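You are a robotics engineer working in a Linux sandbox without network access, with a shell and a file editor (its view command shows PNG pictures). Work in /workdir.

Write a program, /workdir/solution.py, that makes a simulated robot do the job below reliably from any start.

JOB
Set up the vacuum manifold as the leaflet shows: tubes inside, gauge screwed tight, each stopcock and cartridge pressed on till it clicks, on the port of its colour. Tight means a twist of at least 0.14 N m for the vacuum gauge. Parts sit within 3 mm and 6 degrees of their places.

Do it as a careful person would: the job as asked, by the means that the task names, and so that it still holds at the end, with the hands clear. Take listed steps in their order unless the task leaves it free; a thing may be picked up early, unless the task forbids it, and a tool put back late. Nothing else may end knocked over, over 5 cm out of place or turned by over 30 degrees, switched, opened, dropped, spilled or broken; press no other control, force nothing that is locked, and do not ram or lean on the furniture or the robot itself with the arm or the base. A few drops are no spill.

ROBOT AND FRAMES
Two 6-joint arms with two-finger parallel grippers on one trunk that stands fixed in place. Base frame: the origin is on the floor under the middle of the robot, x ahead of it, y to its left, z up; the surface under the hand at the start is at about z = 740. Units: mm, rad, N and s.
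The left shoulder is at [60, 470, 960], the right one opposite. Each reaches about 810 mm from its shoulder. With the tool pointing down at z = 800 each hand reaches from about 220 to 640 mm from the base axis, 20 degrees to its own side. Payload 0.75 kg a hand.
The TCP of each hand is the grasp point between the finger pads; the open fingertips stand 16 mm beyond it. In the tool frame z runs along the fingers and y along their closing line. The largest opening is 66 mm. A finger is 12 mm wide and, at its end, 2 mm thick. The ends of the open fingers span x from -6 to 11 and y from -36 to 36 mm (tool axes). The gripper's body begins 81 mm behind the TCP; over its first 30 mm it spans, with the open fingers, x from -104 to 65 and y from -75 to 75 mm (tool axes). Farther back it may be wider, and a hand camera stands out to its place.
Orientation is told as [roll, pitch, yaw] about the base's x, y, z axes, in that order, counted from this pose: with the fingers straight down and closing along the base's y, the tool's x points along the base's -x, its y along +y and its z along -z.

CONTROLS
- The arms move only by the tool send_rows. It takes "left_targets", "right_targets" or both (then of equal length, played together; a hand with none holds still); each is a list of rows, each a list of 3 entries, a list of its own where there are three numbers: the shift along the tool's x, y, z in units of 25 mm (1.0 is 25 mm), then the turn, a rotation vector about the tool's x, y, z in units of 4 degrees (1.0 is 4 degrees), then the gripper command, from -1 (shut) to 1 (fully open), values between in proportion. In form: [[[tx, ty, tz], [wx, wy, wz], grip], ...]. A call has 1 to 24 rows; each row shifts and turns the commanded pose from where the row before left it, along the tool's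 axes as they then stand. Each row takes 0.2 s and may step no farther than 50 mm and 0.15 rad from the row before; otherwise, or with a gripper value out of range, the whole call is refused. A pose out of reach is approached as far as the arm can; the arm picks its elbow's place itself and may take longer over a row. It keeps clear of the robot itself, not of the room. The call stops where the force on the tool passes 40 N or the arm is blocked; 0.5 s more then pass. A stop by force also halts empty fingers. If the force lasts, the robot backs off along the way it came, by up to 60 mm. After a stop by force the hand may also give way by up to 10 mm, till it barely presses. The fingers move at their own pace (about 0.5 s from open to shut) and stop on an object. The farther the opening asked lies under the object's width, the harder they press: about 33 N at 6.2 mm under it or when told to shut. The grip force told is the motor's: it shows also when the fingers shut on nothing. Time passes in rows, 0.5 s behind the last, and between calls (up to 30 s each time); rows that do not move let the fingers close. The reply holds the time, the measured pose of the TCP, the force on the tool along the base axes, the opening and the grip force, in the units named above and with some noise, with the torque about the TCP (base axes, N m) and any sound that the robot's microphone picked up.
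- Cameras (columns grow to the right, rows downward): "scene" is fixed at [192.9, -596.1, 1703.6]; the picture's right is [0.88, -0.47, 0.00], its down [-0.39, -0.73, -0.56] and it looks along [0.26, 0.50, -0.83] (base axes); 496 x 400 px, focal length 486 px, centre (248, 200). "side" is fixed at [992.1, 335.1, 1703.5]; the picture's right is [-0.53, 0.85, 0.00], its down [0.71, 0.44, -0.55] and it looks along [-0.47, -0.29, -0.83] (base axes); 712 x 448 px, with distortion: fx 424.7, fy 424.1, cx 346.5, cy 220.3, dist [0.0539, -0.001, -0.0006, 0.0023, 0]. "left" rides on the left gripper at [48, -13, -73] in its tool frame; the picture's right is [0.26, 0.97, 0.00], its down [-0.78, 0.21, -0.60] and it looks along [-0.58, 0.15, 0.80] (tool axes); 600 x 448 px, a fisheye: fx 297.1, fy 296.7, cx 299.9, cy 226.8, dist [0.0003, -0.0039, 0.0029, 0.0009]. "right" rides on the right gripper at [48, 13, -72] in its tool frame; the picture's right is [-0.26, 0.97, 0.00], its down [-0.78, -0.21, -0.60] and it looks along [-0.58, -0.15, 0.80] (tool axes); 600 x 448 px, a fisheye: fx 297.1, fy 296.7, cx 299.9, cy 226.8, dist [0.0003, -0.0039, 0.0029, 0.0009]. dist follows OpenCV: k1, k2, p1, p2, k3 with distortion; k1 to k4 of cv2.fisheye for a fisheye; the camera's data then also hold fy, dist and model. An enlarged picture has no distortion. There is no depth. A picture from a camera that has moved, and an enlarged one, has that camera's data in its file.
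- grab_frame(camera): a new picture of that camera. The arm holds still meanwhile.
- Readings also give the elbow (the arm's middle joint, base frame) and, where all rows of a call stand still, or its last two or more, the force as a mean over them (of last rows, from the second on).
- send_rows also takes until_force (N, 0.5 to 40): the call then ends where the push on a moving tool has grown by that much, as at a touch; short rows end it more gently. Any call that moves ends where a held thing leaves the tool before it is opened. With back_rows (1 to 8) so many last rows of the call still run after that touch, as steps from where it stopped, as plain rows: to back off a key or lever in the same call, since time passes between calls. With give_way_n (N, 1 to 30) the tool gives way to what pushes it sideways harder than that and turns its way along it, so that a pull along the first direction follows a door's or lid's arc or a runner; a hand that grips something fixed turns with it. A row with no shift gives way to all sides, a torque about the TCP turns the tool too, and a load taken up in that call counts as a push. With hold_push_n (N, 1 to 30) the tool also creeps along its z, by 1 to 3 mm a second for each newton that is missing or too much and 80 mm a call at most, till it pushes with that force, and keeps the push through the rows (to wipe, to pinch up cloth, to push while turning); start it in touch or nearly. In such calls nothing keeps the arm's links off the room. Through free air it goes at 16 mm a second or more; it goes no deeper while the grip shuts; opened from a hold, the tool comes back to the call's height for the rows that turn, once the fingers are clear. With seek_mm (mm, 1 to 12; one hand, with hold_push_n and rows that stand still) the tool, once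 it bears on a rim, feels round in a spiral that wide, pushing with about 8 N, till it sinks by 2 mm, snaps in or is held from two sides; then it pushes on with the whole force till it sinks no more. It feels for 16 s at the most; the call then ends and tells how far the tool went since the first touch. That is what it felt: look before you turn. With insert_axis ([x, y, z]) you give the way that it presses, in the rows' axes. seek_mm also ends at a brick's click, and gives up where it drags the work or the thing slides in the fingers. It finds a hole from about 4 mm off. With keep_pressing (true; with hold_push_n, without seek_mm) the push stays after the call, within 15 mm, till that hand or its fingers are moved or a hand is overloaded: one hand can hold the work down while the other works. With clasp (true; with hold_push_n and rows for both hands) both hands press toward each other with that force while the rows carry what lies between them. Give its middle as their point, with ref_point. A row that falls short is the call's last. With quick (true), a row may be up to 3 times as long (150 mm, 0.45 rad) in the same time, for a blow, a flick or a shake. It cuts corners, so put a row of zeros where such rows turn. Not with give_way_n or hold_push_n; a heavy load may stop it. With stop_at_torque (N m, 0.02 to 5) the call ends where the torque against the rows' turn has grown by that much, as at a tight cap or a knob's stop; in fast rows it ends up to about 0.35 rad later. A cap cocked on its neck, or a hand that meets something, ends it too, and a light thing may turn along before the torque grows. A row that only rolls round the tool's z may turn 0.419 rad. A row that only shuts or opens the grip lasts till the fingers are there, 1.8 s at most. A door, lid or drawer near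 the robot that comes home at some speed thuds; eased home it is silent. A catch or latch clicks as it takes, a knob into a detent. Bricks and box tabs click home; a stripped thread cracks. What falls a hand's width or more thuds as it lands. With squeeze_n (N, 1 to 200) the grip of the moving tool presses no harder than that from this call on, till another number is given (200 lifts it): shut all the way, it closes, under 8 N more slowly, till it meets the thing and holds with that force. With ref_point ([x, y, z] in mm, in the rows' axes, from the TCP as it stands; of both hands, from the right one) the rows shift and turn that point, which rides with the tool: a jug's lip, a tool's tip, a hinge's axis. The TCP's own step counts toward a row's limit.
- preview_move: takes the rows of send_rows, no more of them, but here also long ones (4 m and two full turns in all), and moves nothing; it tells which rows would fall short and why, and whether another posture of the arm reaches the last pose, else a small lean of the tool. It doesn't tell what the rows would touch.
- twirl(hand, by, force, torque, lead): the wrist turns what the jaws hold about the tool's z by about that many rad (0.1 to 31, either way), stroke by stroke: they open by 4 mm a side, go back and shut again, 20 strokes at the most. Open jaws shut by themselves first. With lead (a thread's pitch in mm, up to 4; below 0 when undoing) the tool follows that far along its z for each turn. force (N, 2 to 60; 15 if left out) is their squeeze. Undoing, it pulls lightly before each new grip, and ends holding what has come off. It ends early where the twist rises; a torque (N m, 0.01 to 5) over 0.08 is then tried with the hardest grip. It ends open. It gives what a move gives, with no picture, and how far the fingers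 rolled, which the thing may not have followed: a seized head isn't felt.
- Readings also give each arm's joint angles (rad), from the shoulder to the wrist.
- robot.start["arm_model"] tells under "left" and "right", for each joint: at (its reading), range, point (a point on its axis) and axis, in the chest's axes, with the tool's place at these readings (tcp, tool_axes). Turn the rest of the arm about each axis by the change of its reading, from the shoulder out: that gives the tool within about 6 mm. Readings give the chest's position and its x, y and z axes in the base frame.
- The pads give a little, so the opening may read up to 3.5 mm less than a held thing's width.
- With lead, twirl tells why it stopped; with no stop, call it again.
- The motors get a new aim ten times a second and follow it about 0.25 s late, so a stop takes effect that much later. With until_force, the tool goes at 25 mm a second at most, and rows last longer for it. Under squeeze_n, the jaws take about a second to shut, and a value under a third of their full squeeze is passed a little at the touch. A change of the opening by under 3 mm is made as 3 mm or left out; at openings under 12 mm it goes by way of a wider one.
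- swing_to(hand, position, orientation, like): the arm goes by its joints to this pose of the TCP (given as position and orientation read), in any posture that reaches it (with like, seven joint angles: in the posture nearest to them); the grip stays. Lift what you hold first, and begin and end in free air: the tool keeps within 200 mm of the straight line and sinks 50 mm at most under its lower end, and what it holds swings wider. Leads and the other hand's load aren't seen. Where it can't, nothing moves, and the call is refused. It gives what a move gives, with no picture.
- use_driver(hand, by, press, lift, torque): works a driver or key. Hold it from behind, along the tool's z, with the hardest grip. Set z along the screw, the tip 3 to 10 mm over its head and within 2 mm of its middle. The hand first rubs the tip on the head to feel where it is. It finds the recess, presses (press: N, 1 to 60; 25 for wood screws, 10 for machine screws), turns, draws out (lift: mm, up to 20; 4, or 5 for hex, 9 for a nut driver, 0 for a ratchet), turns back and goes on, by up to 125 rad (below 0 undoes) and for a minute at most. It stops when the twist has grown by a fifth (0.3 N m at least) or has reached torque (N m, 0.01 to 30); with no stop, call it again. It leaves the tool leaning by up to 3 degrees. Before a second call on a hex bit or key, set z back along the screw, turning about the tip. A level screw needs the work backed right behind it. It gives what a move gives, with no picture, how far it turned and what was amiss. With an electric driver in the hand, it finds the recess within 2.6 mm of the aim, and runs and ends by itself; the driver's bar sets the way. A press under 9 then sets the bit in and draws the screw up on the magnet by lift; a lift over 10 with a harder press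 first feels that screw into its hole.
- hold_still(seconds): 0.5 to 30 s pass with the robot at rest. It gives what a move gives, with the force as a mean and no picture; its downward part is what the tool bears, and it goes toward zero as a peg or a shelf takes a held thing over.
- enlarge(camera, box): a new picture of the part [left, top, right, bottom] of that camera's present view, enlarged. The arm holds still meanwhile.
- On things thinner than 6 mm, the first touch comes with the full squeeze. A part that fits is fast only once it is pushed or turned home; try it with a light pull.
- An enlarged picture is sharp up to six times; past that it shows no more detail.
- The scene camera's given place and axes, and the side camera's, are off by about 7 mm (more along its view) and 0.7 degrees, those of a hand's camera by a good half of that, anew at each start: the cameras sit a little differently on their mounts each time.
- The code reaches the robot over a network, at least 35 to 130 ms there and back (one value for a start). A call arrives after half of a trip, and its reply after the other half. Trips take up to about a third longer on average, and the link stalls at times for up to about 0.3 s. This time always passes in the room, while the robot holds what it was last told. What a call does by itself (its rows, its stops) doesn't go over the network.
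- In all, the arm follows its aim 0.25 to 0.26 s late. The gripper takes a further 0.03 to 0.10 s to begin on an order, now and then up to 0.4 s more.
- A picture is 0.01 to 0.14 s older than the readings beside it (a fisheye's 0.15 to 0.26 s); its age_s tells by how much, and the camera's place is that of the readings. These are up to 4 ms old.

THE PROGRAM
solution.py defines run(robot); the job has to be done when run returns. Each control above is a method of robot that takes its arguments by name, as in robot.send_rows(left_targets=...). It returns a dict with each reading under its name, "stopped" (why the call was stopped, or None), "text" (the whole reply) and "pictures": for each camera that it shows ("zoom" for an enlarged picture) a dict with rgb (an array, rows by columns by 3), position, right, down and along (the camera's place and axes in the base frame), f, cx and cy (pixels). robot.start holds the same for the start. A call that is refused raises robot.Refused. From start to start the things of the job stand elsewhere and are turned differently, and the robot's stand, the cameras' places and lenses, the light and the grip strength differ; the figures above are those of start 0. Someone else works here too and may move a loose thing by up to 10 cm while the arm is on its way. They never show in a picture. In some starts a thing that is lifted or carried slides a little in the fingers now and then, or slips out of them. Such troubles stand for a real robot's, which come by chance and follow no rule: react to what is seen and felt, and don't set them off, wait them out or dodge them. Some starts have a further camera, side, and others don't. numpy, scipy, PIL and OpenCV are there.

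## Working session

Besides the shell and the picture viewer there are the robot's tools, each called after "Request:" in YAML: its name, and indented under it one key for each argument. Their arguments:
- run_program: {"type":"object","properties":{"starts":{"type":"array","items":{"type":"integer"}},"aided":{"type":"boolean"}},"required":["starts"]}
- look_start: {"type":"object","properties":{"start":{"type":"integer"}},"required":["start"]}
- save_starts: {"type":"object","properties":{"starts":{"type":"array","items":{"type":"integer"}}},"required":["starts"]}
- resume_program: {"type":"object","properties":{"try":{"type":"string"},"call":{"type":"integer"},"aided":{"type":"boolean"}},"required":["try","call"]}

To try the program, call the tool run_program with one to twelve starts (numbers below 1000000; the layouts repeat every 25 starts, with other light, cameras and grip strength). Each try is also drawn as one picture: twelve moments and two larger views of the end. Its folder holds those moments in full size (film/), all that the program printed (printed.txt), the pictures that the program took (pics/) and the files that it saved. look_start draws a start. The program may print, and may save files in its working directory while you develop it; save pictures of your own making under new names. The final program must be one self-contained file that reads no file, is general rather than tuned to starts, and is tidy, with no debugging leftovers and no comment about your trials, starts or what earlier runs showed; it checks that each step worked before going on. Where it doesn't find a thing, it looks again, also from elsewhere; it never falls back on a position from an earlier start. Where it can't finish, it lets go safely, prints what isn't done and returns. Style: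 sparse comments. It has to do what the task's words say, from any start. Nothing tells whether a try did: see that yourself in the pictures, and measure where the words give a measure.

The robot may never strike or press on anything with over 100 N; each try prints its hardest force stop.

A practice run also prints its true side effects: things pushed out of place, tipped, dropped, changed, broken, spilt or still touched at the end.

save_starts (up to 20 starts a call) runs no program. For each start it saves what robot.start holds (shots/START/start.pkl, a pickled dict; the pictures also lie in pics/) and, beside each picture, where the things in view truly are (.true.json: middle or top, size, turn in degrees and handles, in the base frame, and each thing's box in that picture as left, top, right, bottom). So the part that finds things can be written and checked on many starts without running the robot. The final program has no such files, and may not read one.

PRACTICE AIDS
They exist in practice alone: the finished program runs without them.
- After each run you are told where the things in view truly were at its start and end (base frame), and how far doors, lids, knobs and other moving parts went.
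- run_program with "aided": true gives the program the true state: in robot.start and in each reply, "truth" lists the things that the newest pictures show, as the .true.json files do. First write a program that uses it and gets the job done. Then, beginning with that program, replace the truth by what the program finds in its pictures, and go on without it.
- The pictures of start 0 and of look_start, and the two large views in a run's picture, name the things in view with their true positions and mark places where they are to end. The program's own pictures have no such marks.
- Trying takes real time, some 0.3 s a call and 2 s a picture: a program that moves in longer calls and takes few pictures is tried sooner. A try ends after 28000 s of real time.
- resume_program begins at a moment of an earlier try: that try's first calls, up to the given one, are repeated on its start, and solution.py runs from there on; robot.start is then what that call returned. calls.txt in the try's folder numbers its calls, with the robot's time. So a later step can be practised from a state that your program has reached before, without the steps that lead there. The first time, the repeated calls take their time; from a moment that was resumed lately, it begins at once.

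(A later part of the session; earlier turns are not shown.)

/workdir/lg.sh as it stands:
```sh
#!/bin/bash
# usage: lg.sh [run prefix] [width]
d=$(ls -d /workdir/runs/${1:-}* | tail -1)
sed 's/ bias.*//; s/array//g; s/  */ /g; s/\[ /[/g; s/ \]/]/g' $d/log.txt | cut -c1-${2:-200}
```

```bash
cd /workdir; ./lg.sh 053_start74 230 | awk '/===== put_cartridge:1/{f=1} f' | head -70
```

```text
[495] ===== put_cartridge:1
[497] travel right [568.7 -214.5 852.7] miss [1.8 -0.4 2.5] 0.3 deg gap 66.0 str 525 q5 0.99
[498] measure right cartridge rack (([564.1, -289.3, 742.2]), -93.4, 'lean 0.1') sc 0.81 sh 0.67 n 346 d [-0. -1.4 0.3] [-0. 0.1 -0.4] 0.9s
[499] slide right [567.8 -214.5 849.2] miss [0.5 -0.4 -0.7] 0.4 deg gap 31.9 str 523 q5 0.96
[500] slide right [567.8 -214.5 813.2] miss [0.6 -0.7 -0.8] 0.3 deg gap 31.9 str 520 q5 0.89
[501] measure right cartridge rack (([564.1, -289.5, 741.9]), -93.5, 'lean 0.1') sc 0.82 sh 0.67 n 350 d [0.4 -1.1 0.] [0. -0.1 -0.4] 0.9s
[502] jaws [('right', 0.0, 15.1, 33.2, ([567.2, -215.1, 811.8]))]
[503] slide right [567.2 -215.1 846.4] miss [-1.7 -0. -2.2] 0.4 deg gap 15.1 str 522 q5 0.96
[504] inspect cartridge True sc 0.97 sh 0.64 n 101 pinch [-1.3 -0.2 11.1] tip d [-0.3 -0.6 -0.3] rot [0.4 -0.1 -0.2] lean 0.2 gap 15.1 0.1s
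[504] took ('cartridge', 0) 2.2s
[506] travel right [321.5 73.4 993.7] miss [0.4 -0.2 1.4] 0.2 deg gap 15.1 str 564 q5 1.16
[507] inspect cartridge True sc 0.91 sh 0.65 n 96 pinch [-1.2 -0.1 10.9] tip d [0.1 -0.1 -0.2] rot [0.2 -0.1 -0.1] lean 0.1 gap 15.1 0.3s
[508] measure right lid (([367.6, 29.5, 830.8]), -60.6, 'lean 0.2') sc 0.79 sh 0.77 n 500 d [-0.1 -0.7 -0.4] [-0.1 -0.2 0.1] 1.5s
[509] slide right [320.7 73.9 973.] miss [-0.3 0.6 0.6] 0.4 deg gap 15.1 str 558 q5 1.10
[510] inspect cartridge True sc 0.88 sh 0.65 n 93 pinch [-1.2 -0.1 10.8] tip d [0. 0. -0.] rot [0. -0. -0.] lean 0.3 gap 15.1 0.3s
[511] measure right lid (([367.5, 29.6, 830.8]), -60.6, 'lean 0.1') sc 0.81 sh 0.67 n 461 d [0.1 -0.4 -0.4] [-0. -0.1 0.1] 1.3s
[512] slide right [320.5 73.8 970.] miss [-0.8 0.1 -0.8] 0.3 deg gap 15.1 str 556 q5 1.07
[513] lower to 5.0 push 0 got [0. 0. 6.9] [-0.1 0.2 -0.2] F [0.8 0.5 -0.1] gap 15.1
[514] >> send_rows None | heard: snap
[514] lower to 0 push 2.5 got [0. 0.6 0.9] [0. 0.3 0.1] F [-0.5 -0.9 1.] gap 15.1
[518] press False h -0.6 [-3.1 -5.6 -1.7]
[519] slide right [320.9 72.7 983.4] miss [0.8 -2.8 -10.4] 1.2 deg gap 14.9 str 560 q5 1.11
[520] travel right [321. 74. 993.4] miss [-0.2 -2.3 -3.4] 0.9 deg gap 14.9 str 565 q5 1.17
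[521] inspect cartridge True sc 0.87 sh 0.64 n 90 pinch [-1.6 0. 10.8] tip d [-1.6 0.2 0.6] rot [-0.1 -1.4 0.] lean 0.5 gap 14.9 0.3s
[522] measure right lid FAIL sc 0.38 sh 0.76 n 222 d [-0.8 1.9 1.7] [0.2 -0.4 -0.6] 1.3s
[523] >> send_rows None | heard: pop
[523] travel right [296.6 14.1 1015.2] miss [-2.1 0.2 0.3] 0.4 deg gap 14.2 str 570 q5 1.53
[524] SLOT switch 0.61 -> 0.74
[524] measure right lid (([362.1, 40.1, 837.4]), -61.3, 'lean 3.0') sc 0.74 sh 0.63 n 423 d [-11.6 0. 6.4] [-0.6 3. -0.6] 2.4s
[525] travel right [316.3 84.6 994.8] miss [0.6 -1.4 -3.1] 0.2 deg gap 14.2 str 577 q5 1.22
[526] inspect cartridge True sc 0.71 sh 0.56 n 64 pinch [-7.9 0.2 11.8] tip d [-33.8 0.9 5.3] rot [-0.8 -29.2 -0.] lean 29.3 gap 14.2 0.3s
[527] measure right lid (([361.9, 40.1, 838.6]), -60.8, 'lean 3.1') sc 0.79 sh 0.77 n 502 d [-0.4 -0.2 6.2] [-0.3 3.1 0.9] 1.5s
[529] slide right [318.9 77.1 987.3] miss [-22.2 -46.7 -25.] 0.7 deg gap 13.7 str 661 q5 1.93
[530] inspect cartridge True sc 0.69 sh 0.58 n 46 pinch [-15.8 0.1 7.7] tip d [-33.2 -0. -13.3] rot [-0.1 -28.3 0.2] lean 29.9 gap 13.7 0.2s
[531] measure right lid (([364.5, 36.2, 834.2]), -60.5, 'lean 1.4') sc 0.71 sh 0.51 n 229 d [3.7 0. 1.6] [-0.5 1.4 0.7] 1.2s
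[532] >> send_rows None | right hand out of reach, approached as far as the arm can: row 13 (row 13: joint 5 at its end (1 is at the shoulder); short by 3.0 mm and 0.035 rad)
[532] slide right [319. 74.9 981.] miss [-44.3 -96.4 -41.7] 8.7 deg gap 12.5 str 737 q5 2.18
[533] slide right [319. 74.9 981.] miss [-47.3 -102.9 -38.3] 6.9 deg gap 12.5 str 737 q5 2.19
[534] slide right [319. 74.9 981.] miss [-48.2 -105. -36.8] 6.5 deg gap 12.5 str 737 q5 2.19
[535] slide right [319. 74.9 981.] miss [-47.4 -109.8 -35.6] 5.5 deg gap 12.5 str 737 q5 2.19
[536] slide right [319. 74.9 981.] miss [-48.1 -113.2 -34.3] 4.8 deg gap 12.2 str 737 q5 2.19
[537] slide right [319. 74.9 981.] miss [-49.4 -116.2 -33.2] 4.2 deg gap 12.2 str 737 q5 2.18
[540] lower to 5.0 push 0 got [121.4 -28.7 -18.5] [0.9 3.3 -0.8] F [-5.4 -14.5 -2.1] gap 12.2
[543] lower to 0 push 2.5 got [117.3 -27.6 -19.9] [0.9 4.2 -0.4] F [6.2 12.5 12.] gap 12.2
[545] inspect cartridge False sc 0.37 sh 0.48 n 21 pinch [-13.6 0.5 4.9] tip d [4.3 0.1 -1.4] rot [0.2 2.6 0.1] lean 2.1 gap 12.2 0.3s
[547] inspect cartridge False sc 0.38 sh 0.49 n 21 pinch [-14.7 0.1 6.1] tip d [2.2 -0.1 -0.8] rot [0. 1.4 0.] lean 3.5 gap 12.2 0.2s
[549] inspect cartridge False sc 0.34 sh 0.46 n 18 pinch [-14.9 0. 6.2] tip d [1.9 -0.1 -0.8] rot [0. 1.2 -0.] lean 3.5 gap 12.0 0.2s
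[551] inspect cartridge False sc 0.38 sh 0.45 n 20 pinch [-14.9 0.2 6.8] tip d [2.7 -0.1 0.4] rot [0.2 2.4 0.1] lean 2.5 gap 12.0 0.2s
[551] press False h -20.3 [2. -1.5 5.9]
[552] slide right [265.2 -47.6 972.8] miss [-1.3 -5.1 2.1] 2.8 deg gap 12.0 str 597 q5 2.11
[554] travel right [319. 94.1 1000.6] miss [-0.1 -6.5 3.6] 2.9 deg gap 12.2 str 585 q5 1.24
[555] inspect cartridge False sc 0.29 sh 0.50 n 17 pinch [-14.9 0. 6.] tip d [1.7 -0.1 -1.2] rot [-0. 0.9 -0.] lean 3.3 gap 12.2 0.2s
[556] measure right lid (([363.3, 36.6, 837.4]), -60.6, 'lean 3.4') sc 0.89 sh 0.18 n 173 d [-1.9 -1.7 5.] [0.8 3.3 0.3] 1.1s
[557] travel right [293. 19.7 1015.2] miss [0.1 -8.9 -1.4] 0.8 deg gap 12.2 str 573 q5 1.51
[558] measure right lid (([362.6, 37.9, 837.2]), -60.8, 'lean 3.1') sc 0.72 sh 0.75 n 480 d [-2.8 -0.3 4.7] [-0.4 3.1 -0.7] 2.4s
[559] travel right [316.2 96.2 1000.7] miss [1.4 -4.4 -9.2] 1.1 deg gap 12.2 str 584 q5 1.29
[560] inspect cartridge False sc 0.34 sh 0.46 n 20 pinch [-12.3 0.2 6.3] tip d [10.6 0. 2.6] rot [0.1 8.5 -0.] lean 8.2 gap 12.2 0.3s
[561] measure right lid (([364. , 35.8, 839.6]), -60.1, 'lean 2.2') sc 0.85 sh 0.19 n 162 d [2.4 0.4 7.2] [-1.3 1.8 1.2] 1.2s
[562] slide right [321. 91.3 990.3] miss [-1.5 -3.9 -10.6] 1.3 deg gap 12.2 str 581 q5 1.29
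[563] inspect cartridge False sc 0.32 sh 0.46 n 18 pinch [-12.5 0. 6.6] tip d [10.4 -0.1 3.] rot [0.1 8.5 -0.] lean 9.3 gap 12.2 0.2s
[564] measure right lid (([364. , 36.2, 838.9]), -60.3, 'lean 2.3') sc 0.79 sh 0.22 n 176 d [-0.4 0.1 6.1] [-0.8 2.2 0.1] 1.2s
[565] slide right [320.8 90.5 986.9] miss [-2. -3.2 -9.] 1.6 deg gap 12.0 str 577 q5 1.28
[566] slide right [320.8 90.5 986.9] miss [-1.6 -2.2 -8.1] 1.2 deg gap 12.0 str 577 q5 1.27
[567] slide right [320.8 90.5 986.9] miss [-2.3 -2.4 -6.6] 1.2 deg gap 12.0 str 577 q5 1.27
[568] slide right [320.8 90.5 986.9] miss [-1.6 -1.8 -2.8] 0.9 deg gap 12.0 str 577 q5 1.27
[569] slide right [320.8 90.5 986.9] miss [-1.6 -1.8 0.8] 1.0 deg gap 12.0 str 577 q5 1.29
[570] slide right [320.8 90.5 986.9] miss [-1. -1.5 -1.2] 0.8 deg gap 12.0 str 577 q5 1.27
[571] lower to 5.0 push 0 got [-1.5 2. 3.8] [0.2 0.6 0.5] F [5.8 7.5 6.4] gap 11.8
[572] lower to 0 push 2.5 got [-3.9 2.1 -7.4] [0.8 1.2 0.7] F [-7.7 -12. 0.] gap 9.6
[574] inspect cartridge False sc 0.41 sh 0.33 n 16 pinch [-14.9 0.1 5.6] tip d [3.4 -0. -0.5] rot [0. 3.2 -0.] lean 4.3 gap 9.6 0.3s
```

```bash
cd /workdir; ./lg.sh 053_start71 230 | awk '/===== put_cartridge:1/{f=1} f' | head -40; grep -h -A1 "heard: snap" runs/05*/log.txt runs/04[0-9]*/log.txt | grep -c "lower to"; grep -h -c "heard: snap" runs/05*/log.txt runs/04[0-9]*/log.txt | paste -sd+ | bc;  grep -A1 "heard: snap" runs/*/log.txt | grep "lower to" | cut -c1-170
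```

```text
[501] ===== put_cartridge:1
[503] travel right [572.7 -157. 851.4] miss [0. -2.4 -2.1] 0.5 deg gap 65.9 str 552 q5 1.04
[504] measure right cartridge rack (([570.6, -232. , 740.6]), -91.9, 'lean 0.2') sc 0.82 sh 0.67 n 358 d [0. -0.6 0.1] [-0.1 -0.1 -0.1] 1.0s
[505] slide right [572.4 -156.9 847.4] miss [0.2 -1. -0.5] 0.2 deg gap 31.9 str 552 q5 1.04
[506] slide right [572.4 -156.9 811.4] miss [0.6 -1.3 1.] 0.4 deg gap 31.9 str 549 q5 0.97
[507] measure right cartridge rack (([570.9, -231.8, 740.8]), -92.0, 'lean 0.2') sc 0.83 sh 0.65 n 343 d [-0.1 -0.2 0.2] [-0.1 -0.2 -0.2] 0.9s
[508] slide right [572.8 -156.7 811.4] miss [-0.7 -1.2 -1.5] 0.1 deg gap 31.9 str 549 q5 0.96
[509] slide right [572.8 -156.7 811.4] miss [0.6 -0.4 1.5] 0.3 deg gap 31.9 str 549 q5 0.98
[510] jaws [('right', 0.0, 15.8, 31.2, ([573.4, -157. , 813.2]))]
[511] slide right [573.4 -157. 847.8] miss [0.6 0.3 2.2] 0.5 deg gap 15.8 str 554 q5 1.04
[512] inspect cartridge True sc 0.95 sh 0.74 n 115 pinch [0.4 0.2 12.8] tip d [-0.1 0.7 -0.9] rot [-0.5 0. 0.2] lean 0.3 gap 15.8 0.1s
[512] took ('cartridge', 0) 2.3s
[513] travel right [295.7 77.2 997.2] miss [0.6 -0.6 2.6] 0.5 deg gap 14.6 str 559 q5 1.14
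[514] inspect cartridge True sc 0.89 sh 0.70 n 100 pinch [2. 0.2 9.4] tip d [-2.6 -0.5 -1.6] rot [0.5 -4.7 -0.2] lean 5.1 gap 14.6 0.3s
[515] measure right lid (([328.6, 21.8, 832.2]), -75.4, 'lean 0.1') sc 0.88 sh 0.66 n 472 d [0.9 -0.5 -0.2] [-0.1 -0.1 -0.2] 1.3s
[516] slide right [297.5 79.8 974.7] miss [-1. -0.5 0.7] 0.3 deg gap 14.6 str 570 q5 1.24
[517] inspect cartridge True sc 0.92 sh 0.72 n 106 pinch [2. 0.1 9.6] tip d [0.1 -0.1 0.1] rot [0.1 0.1 -0.] lean 0.3 gap 14.6 0.1s
[518] measure right lid (([328.6, 22.5, 832.3]), -75.4, 'lean 0.1') sc 0.88 sh 0.61 n 447 d [0.3 -0.2 -0.1] [-0.1 0.1 -0.2] 1.2s
[519] slide right [297.3 80.1 972.] miss [0.1 0.6 1.3] 0.3 deg gap 14.6 str 569 q5 1.22
[520] lower to 5.0 push 0 got [0.6 -0.7 6.] [-0.1 -0.1 0.] F [-6.3 -12.4 -5.6] gap 14.6
[521] >> send_rows None | heard: snap
[521] lower to 0 push 2.5 got [0.1 -0.8 1.6] [-0.1 0.1 0.] F [-4.9 -11.1 -2.7] gap 14.6
[525] press False h 0.1 [-3.7 -8.8 -0.8]
[526] slide right [296.4 79.8 986.1] miss [0.9 -2.2 -5.7] 1.2 deg gap 14.4 str 573 q5 1.29
[527] travel right [297.1 80.4 995.] miss [-1.6 -0.7 -1.7] 0.8 deg gap 14.4 str 577 q5 1.32
[528] inspect cartridge True sc 0.92 sh 0.70 n 103 pinch [2. -0. 9.3] tip d [0.1 -0.4 -0.3] rot [0.3 0.1 -0.1] lean 1.0 gap 14.4 0.3s
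[529] measure right lid FAIL sc 0.42 sh 0.69 n 230 d [-0.8 0.6 3.2] [1. -0.7 -0.2] 1.3s
[530] travel right [252.9 31.4 1017.1] miss [-9.6 7.4 6.7] 2.9 deg gap 14.8 str 582 q5 1.65
[531] measure right lid FAIL sc 0.26 sh 0.47 n 118 d [0. -0.1 3.4] [-0.1 -0.6 -0.3] 2.0s
[532] hunt right lid None all 0.21/0.66 0.21/0.88 0.21/0.80 0.19/0.91 0.21/0.69 0.17/0.87 0.29/0.46 0.18/0.91 2.0s
[532] best [(0.29, 2, 829, [0.21])]
[533] >> send_rows None | heard: pop
[533] travel right [173.1 -2.2 1085.2] miss [2.1 0.5 -4.2] 1.1 deg gap 14.2 str 561 q5 1.71
[534] measure right lid FAIL sc 0.25 sh 0.23 n 58 d [1.3 0.3 -2.4] [0. -0.3 0.1] 1.9s
[535] hunt right lid None all 0.53/0.83 0.33/0.89 0.31/0.97 0.33/0.70 0.32/0.82 0.27/0.86 0.23/0.98 0.26/0.94 2.0s
[535] best [(0.53, 3, 841, [0.31, 0.49, 0.54, 0.12])]
[536] travel right [294.4 -48.7 1085.2] miss [2.1 0. -3.8] 0.6 deg gap 14.2 str 548 q5 1.56
[537] measure right lid FAIL sc 0.25 sh 0.79 n 178 d [-2.1 -5. 0.3] [-2.3 -1.2 -0.5] 2.5s
[538] hunt right lid None all 0.67/0.74 0.27/0.90 0.34/0.77 0.36/0.74 0.26/0.81 0.19/0.94 0.23/0.38 0.24/0.82 0.50/0.69 0.71/0.72 0.43/0.76 0.17/0.91 0.26/0.91 0.18/0.91 3.2s
[538] best [(0.71, 6, 844, [0.63, 0.28, 0.47, 0.56, 0.43, 0.73])]
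2
runs/021_start0/log.txt-[355] lower to -0.5 push 11 got [-0.5  0.1  0.3] [0.1 0.3 0.2] F [ 1.7  2.  18.2] gap 13.0
runs/053_start71/log.txt-[521] lower to 0 push 2.5 got [ 0.1 -0.8  1.6] [-0.1  0.1  0. ] F [ -4.9 -11.1  -2.7] gap 14.6
runs/053_start74/log.txt-[514] lower to 0 push 2.5 got [0.  0.6 0.9] [0.  0.3 0.1] F [-0.5 -0.9  1. ] gap 15.1bash: bc: command not found
```

```bash
cd /workdir; ./lg.sh 053_start65 200 | grep -v "calib\|judge\|checkpoint" | head -120 | cut -c1-170 | awk '/===== draw_tank/{f=1} f' | head -90
```

```text
[40] ===== draw_tank
[40] tank_place [320. 80. 740.] -80.0 1.5s
[41] travel left [562.8 172.9 879.7] miss [-0.9 0.3 -3.6] 0.5 deg gap 65.9 str 485 q5 0.53
[42] measure left tank (([533.4, 50.4, 739.9]), -108.1, 'lean 0.3') sc 0.89 sh 0.51 n 255 d [-0.8 1.8 -2.2] [0.2 -0.4 0.1] 0.6s
[43] slide left [565.8 172.6 874.1] miss [-0.4 1. -2.9] 0.5 deg gap 33.9 str 484 q5 0.51
[44] slide left [565.8 172.6 838.1] miss [-0.3 0.5 -1.2] 0.4 deg gap 33.9 str 479 q5 0.42
[45] measure left tank (([530.9, 50.3, 740.5]), -107.2, 'lean 0.6') sc 0.77 sh 0.45 n 168 d [-0.6 -1.6 -0.6] [-0.2 0.8 0.8] 0.5s
[46] slide left [565.8 172.6 838.1] miss [0.3 1. 0.1] 0.2 deg gap 33.9 str 480 q5 0.43
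[47] slide left [565.8 172.6 838.1] miss [1. 1.1 0.7] 0.3 deg gap 33.9 str 480 q5 0.43
[48] slide left [565.8 172.6 838.1] miss [0.6 0.6 0.5] 0.4 deg gap 33.9 str 480 q5 0.43
[49] travel right [485.2 -67.3 878.4] miss [-1.5 -0.7 -1.5] 0.8 deg gap 65.9 str 539 q5 1.11
[50] measure right tank (([529.6, 48.4, 740.6]), -107.8, 'lean 0.3') sc 0.95 sh 0.37 n 201 d [2.2 -5.1 1.6] [-0.1 0.7 0.5] 0.3s
[51] slide right [482.8 -69.1 873.5] miss [-0.6 0.2 -0.5] 0.4 deg gap 33.9 str 532 q5 1.06
[52] slide right [482.8 -69.1 837.5] miss [1. 0.5 -1.] 0.3 deg gap 33.9 str 529 q5 1.03
[53] measure right tank (([529.8, 49.2, 740.8]), -107.8, 'lean 0.3') sc 0.75 sh 0.31 n 114 d [0.3 -0.5 0.5] [0.5 -0.1 0.2] 0.4s
[54] slide right [482.8 -67.7 838.4] miss [0.6 -3.1 -1.3] 0.7 deg gap 33.9 str 530 q5 1.04
[55] slide right [482.8 -67.7 838.4] miss [0.7 -1.7 -0.4] 0.3 deg gap 33.9 str 530 q5 1.03
[56] slide right [482.8 -67.7 838.4] miss [0.7 -0.7 -0.5] 0.0 deg gap 33.9 str 530 q5 1.03
[57] slide right [482.8 -67.7 838.4] miss [0.4 -0.7 -0.4] 0.2 deg gap 33.9 str 530 q5 1.04
[58] jaws [('left', 0.0, 7.8, 32.9, ([563.4, 171.1, 837.6])), ('right', 0.0, 7.8, 33.5, ([483.2, -68.2, 838.2]))]
[62] jaws [('left', 34, 33.9, 0.1, ([294.7, 201.2, 839.9])), ('right', 34, 33.9, 0.1, ([333.2, -43.7, 839.5]))]
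[63] slide left [294.7 201.2 884.9] miss [0.5 1.2 -1.9] 0.2 deg gap 33.9 str 323 q5 0.83
[64] slide right [333.2 -43.7 884.6] miss [1. -2. -3.] 0.7 deg gap 33.9 str 427 q5 0.78
[65] travel right [330. -423.1 989.9] miss [0.5 -1.3 0.8] 0.4 deg gap 33.9 str 356 q5 1.27
[66] travel left [283.7 72.3 966.9] miss [1.2 1.2 -0.6] 0.3 deg gap 65.9 str 502 q5 1.39
[67] measure left tank (([320.9, 80.8, 742.3]), -80.5, 'lean 0.1') sc 0.88 sh 0.76 n 405 d [-0.4 -0.3 2.9] [-0.1 0.1 -0.4] 0.7s
[67] tank_place [320. 80. 740.] -80.0 1.3s
[67] ===== put_carrier
[69] travel left [472.7 368.3 867.3] miss [1.5 0.3 -1.] 0.2 deg gap 65.9 str 440 q5 1.05
[70] measure left tube carrier (([456.7, 360.8, 738.5]), -70.1, 'lean 0.2') sc 0.87 sh 0.74 n 380 d [2.7 -1.6 0.5] [-0.9 -0.3 0.] 0.7s
[71] slide left [473.8 367.1 863.5] miss [0.1 0.3 -0.3] 0.3 deg gap 32.0 str 442 q5 1.06
[72] slide left [473.8 367.1 827.5] miss [-0.7 0.2 -1.5] 0.2 deg gap 32.0 str 435 q5 0.96
[73] measure left tube carrier (([457. , 360.3, 738.5]), -70.0, 'lean 0.3') sc 0.81 sh 0.58 n 269 d [0.5 -0.2 0.3] [-0.4 0. 0.1] 0.6s
[74] slide left [474.3 366.6 827.5] miss [0.4 -0.3 0.6] 0.2 deg gap 32.0 str 436 q5 0.97
[75] jaws [('left', 0.0, 17.2, 32.6, ([474.7, 366.3, 828.2]))]
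[76] slide left [474.7 366.3 868.2] miss [0.2 0.3 0.2] 0.2 deg gap 17.2 str 445 q5 1.09
[77] inspect tube carrier True sc 0.83 sh 0.49 n 250 pinch [0.5 0.3 12.7] tip d [-0. 0.3 -0.1] rot [-0. -0.1 0.] lean 0.3 gap 17.2 0.4s
[78] travel right [196.4 -67.9 1036.] miss [1.4 -1. -1.4] 0.2 deg gap 65.9 str 401 q5 0.81
[80] travel left [338.6 79.7 954.] miss [-0.2 -0.6 2.7] 0.6 deg gap 17.2 str 520 q5 1.42
[81] inspect tube carrier True sc 0.82 sh 0.49 n 245 pinch [0.5 0.7 12.8] tip d [-0.1 0.1 0.] rot [0.2 -0.1 0.] lean 0.7 gap 17.2 0.3s
[82] measure right tank FAIL sc 0.38 sh 0.60 n 139 d [-0. -3.2 1.] [-0.2 0.2 -1.1] 0.5s
[82] watch held sc 0.93 n 462 FAIL
[83] travel left [330. 422.9 989.9] miss [0.4 0.5 0.2] 0.5 deg gap 17.2 str 359 q5 1.32
[84] travel right [241.1 56.8 963.5] miss [0. -0.9 -1.8] 0.4 deg gap 65.9 str 567 q5 1.41
[85] measure right tank FAIL sc 0.28 sh 0.74 n 115 d [-11.9 -17. 1.1] [1. -0.7 -2.2] 0.5s
[86] hunt right tank (([400.2, 102.8, 738.9]), -81.8, 'lean 0.2', '0.90 0.67') all 0.90/0.67 0.80/0.67 0.73/0.68 0.76/0.65 0.42/0.72 0.67/0.67 0.62/0.65 0.38/0.69 0.7s
[86] best [(0.9, 0, 739, [])]
[87] measure right tank (([399.4, 103.2, 740.]), -81.7, 'lean 0.2') sc 0.78 sh 0.67 n 298 d [-0.6 -0.6 0.2] [0.2 0.1 0.1] 0.5s
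[88] travel right [263.4 -30.2 1034.8] miss [0.3 0.1 -0.7] 0.4 deg gap 65.9 str 449 q5 0.83
[89] travel left [416.3 105.1 952.9] miss [-1. -0. 0.2] 0.3 deg gap 17.2 str 548 q5 1.50
[90] inspect tube carrier True sc 0.81 sh 0.49 n 242 pinch [0.6 0.3 13.1] tip d [-0.1 -0.1 0.4] rot [-0.2 -0.1 -0.1] lean 0.2 gap 17.2 0.4s
[91] measure right tank (([397.5, 100.4, 740.]), -81.7, 'lean 0.2') sc 0.98 sh 0.61 n 374 d [2. -2.4 -0.] [0.2 0. 0.1] 0.1s
[91] watch held sc 0.91 n 455 (([-3.9, 1. , 122.9, -0.1, -0.2, -0.2]), 'vs tank', ([2.7, -1.7, 0. , 0. , 0. , 0.2]))
[92] slide left [414.2 100.2 947.1] miss [0.2 -0.6 1.4] 0.5 deg gap 17.2 str 549 q5 1.49
[93] slide left [414.2 100.2 947.1] miss [-0.5 0.1 0.3] 0.1 deg gap 17.2 str 549 q5 1.50
[94] measure right tank (([398. , 100.3, 740.2]), -81.8, 'lean 0.2') sc 0.98 sh 0.57 n 348 d [0.6 0.3 0.3] [0.2 0. -0.] 0.1s
[94] watch held sc 0.93 n 470 (([-1. , -0.3, 117.4, -0.1, 0.1, 0.2]), 'vs tank', ([3. , -2. , 0. , 0. , 0. , 0.1]))
[95] slide left [414.5 95.3 948.7] miss [-0.5 -0.4 -0.7] 0.2 deg gap 17.2 str 565 q5 1.61
[97] inspect tube carrier True sc 0.81 sh 0.49 n 242 pinch [0.5 0.3 12.7] tip d [0.1 -0.1 -0.4] rot [0.1 0.1 0.1] lean 0.2 gap 17.2 0.4s
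[97] dip_in True [0.4 -0.7 -14. -0.2 -0. -0.4]
[98] lower to 10 push 0 got [0.8 -0.5 11.9] [-0. -0.3 0.] F [-0.9 -0.2 -2.1] gap 17.2
[99] lower to -3 push 1.5 got [-0.4 -0.8 0.8] [-0.1 -0.2 -0.1] F [0.7 -0.2 1.9] gap 17.2
```

```bash
cd /workdir; cat tmp/moved.py; python3 tmp/moved.py 2>&1 | tail -40 | cut -c1-200
```

```text
import glob,json,re,numpy as np,os
seen=set()
for f in sorted(glob.glob('runs/*/truth.txt')):
    d=os.path.dirname(f); st=d.split('start')[-1]
    if not os.path.exists(d+'/log.txt'): continue
    log=open(d+'/log.txt').read()
    if '===== prepare' not in log: continue
    def grabbed(step):
        i=log.find('===== '+step)
        if i<0: return 10**6
        m=re.search(r"\[(\d+)\] jaws \[\('\w+', 0\.0",log[i:]); return int(m[1]) if m else 10**6
    lim={'manifold tank':grabbed('draw_tank'),'tube carrier':grabbed('put_carrier'),'manifold lid':grabbed('put_lid'),'red cartridge':grabbed('put_cartridge:0'),'red stopcock':grabbed('put_cock:0'),'vacuum gauge':grabbed('put_gauge')}
    last={}
    for l in open(f):
        n,t=json.loads(l)
        for x in t:
            k=x['name']
            if k in lim and n<lim[k]:
                c=np.array(x['centre'])
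                if k in last and np.linalg.norm(c-last[k][0])>12: print(d[5:],k,'call',n,'of',lim[k],last[k][0][:2],'->',c[:2],'d',(c-last[k][0])[:2].round(),'yaw',last[k][1],x['yaw'])
                last[k]=c,x['yaw']
026_start8 manifold lid call 225 of 234 [626. 365.] -> [570. 286.] d [-56. -79.] yaw -91.0 -89.0
026_start9 manifold lid call 268 of 281 [621. 379.] -> [549. 387.] d [-72.   8.] yaw -88.0 -96.0
029_start28 tube carrier call 64 of 76 [401. 353.] -> [398. 407.] d [-3. 54.] yaw -109.0 -112.0
029_start32 tube carrier call 37 of 70 [379. 297.] -> [394. 386.] d [15. 89.] yaw -68.0 -66.0
029_start6 manifold tank call 37 of 58 [513.  50.] -> [570.  22.] d [ 57. -28.] yaw -95.0 -96.0
030_start35 manifold tank call 37 of 59 [538.  40.] -> [467.  80.] d [-71.  40.] yaw -101.0 -106.0
030_start36 manifold tank call 37 of 59 [458.  19.] -> [555.  30.] d [97. 11.] yaw -92.0 -87.0
034_start61 manifold tank call 37 of 58 [458.  19.] -> [543.   0.] d [ 85. -19.] yaw -92.0 -91.0
041_start110 manifold tank call 34 of 61 [538.  40.] -> [596.   6.] d [ 58. -34.] yaw -101.0 -101.0
051_start14 manifold lid call 108 of 117 [628. 343.] -> [702. 327.] d [ 74. -16.] yaw -89.0 -88.0
051_start20 manifold lid call 103 of 114 [635. 360.] -> [707. 346.] d [ 72. -14.] yaw -90.0 -93.0
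051_start22 manifold lid call 123 of 1000000 [642. 392.] -> [733. 381.] d [ 91. -11.] yaw -88.0 -87.0
051_start22 manifold lid call 128 of 1000000 [733. 381.] -> [804. 402.] d [71. 21.] yaw -87.0 -89.0
051_start24 manifold lid call 90 of 105 [622. 361.] -> [659. 403.] d [37. 42.] yaw -92.0 -91.0
052_start20 manifold lid call 107 of 118 [635. 360.] -> [736. 343.] d [101. -17.] yaw -90.0 -93.0
052_start22 manifold lid call 114 of 123 [642. 392.] -> [703. 386.] d [61. -6.] yaw -87.0 -87.0
052_start45 manifold lid call 104 of 113 [635. 360.] -> [707. 349.] d [ 72. -11.] yaw -90.0 -92.0
052_start49 manifold lid call 106 of 115 [622. 361.] -> [719. 342.] d [ 97. -19.] yaw -92.0 -95.0
053_start69 manifold lid call 287 of 298 [628. 363.] -> [597. 412.] d [-31.  49.] yaw -88.0 -90.0
053_start72 manifold lid call 231 of 243 [642. 392.] -> [566. 423.] d [-76.  31.] yaw -87.0 -86.0
```

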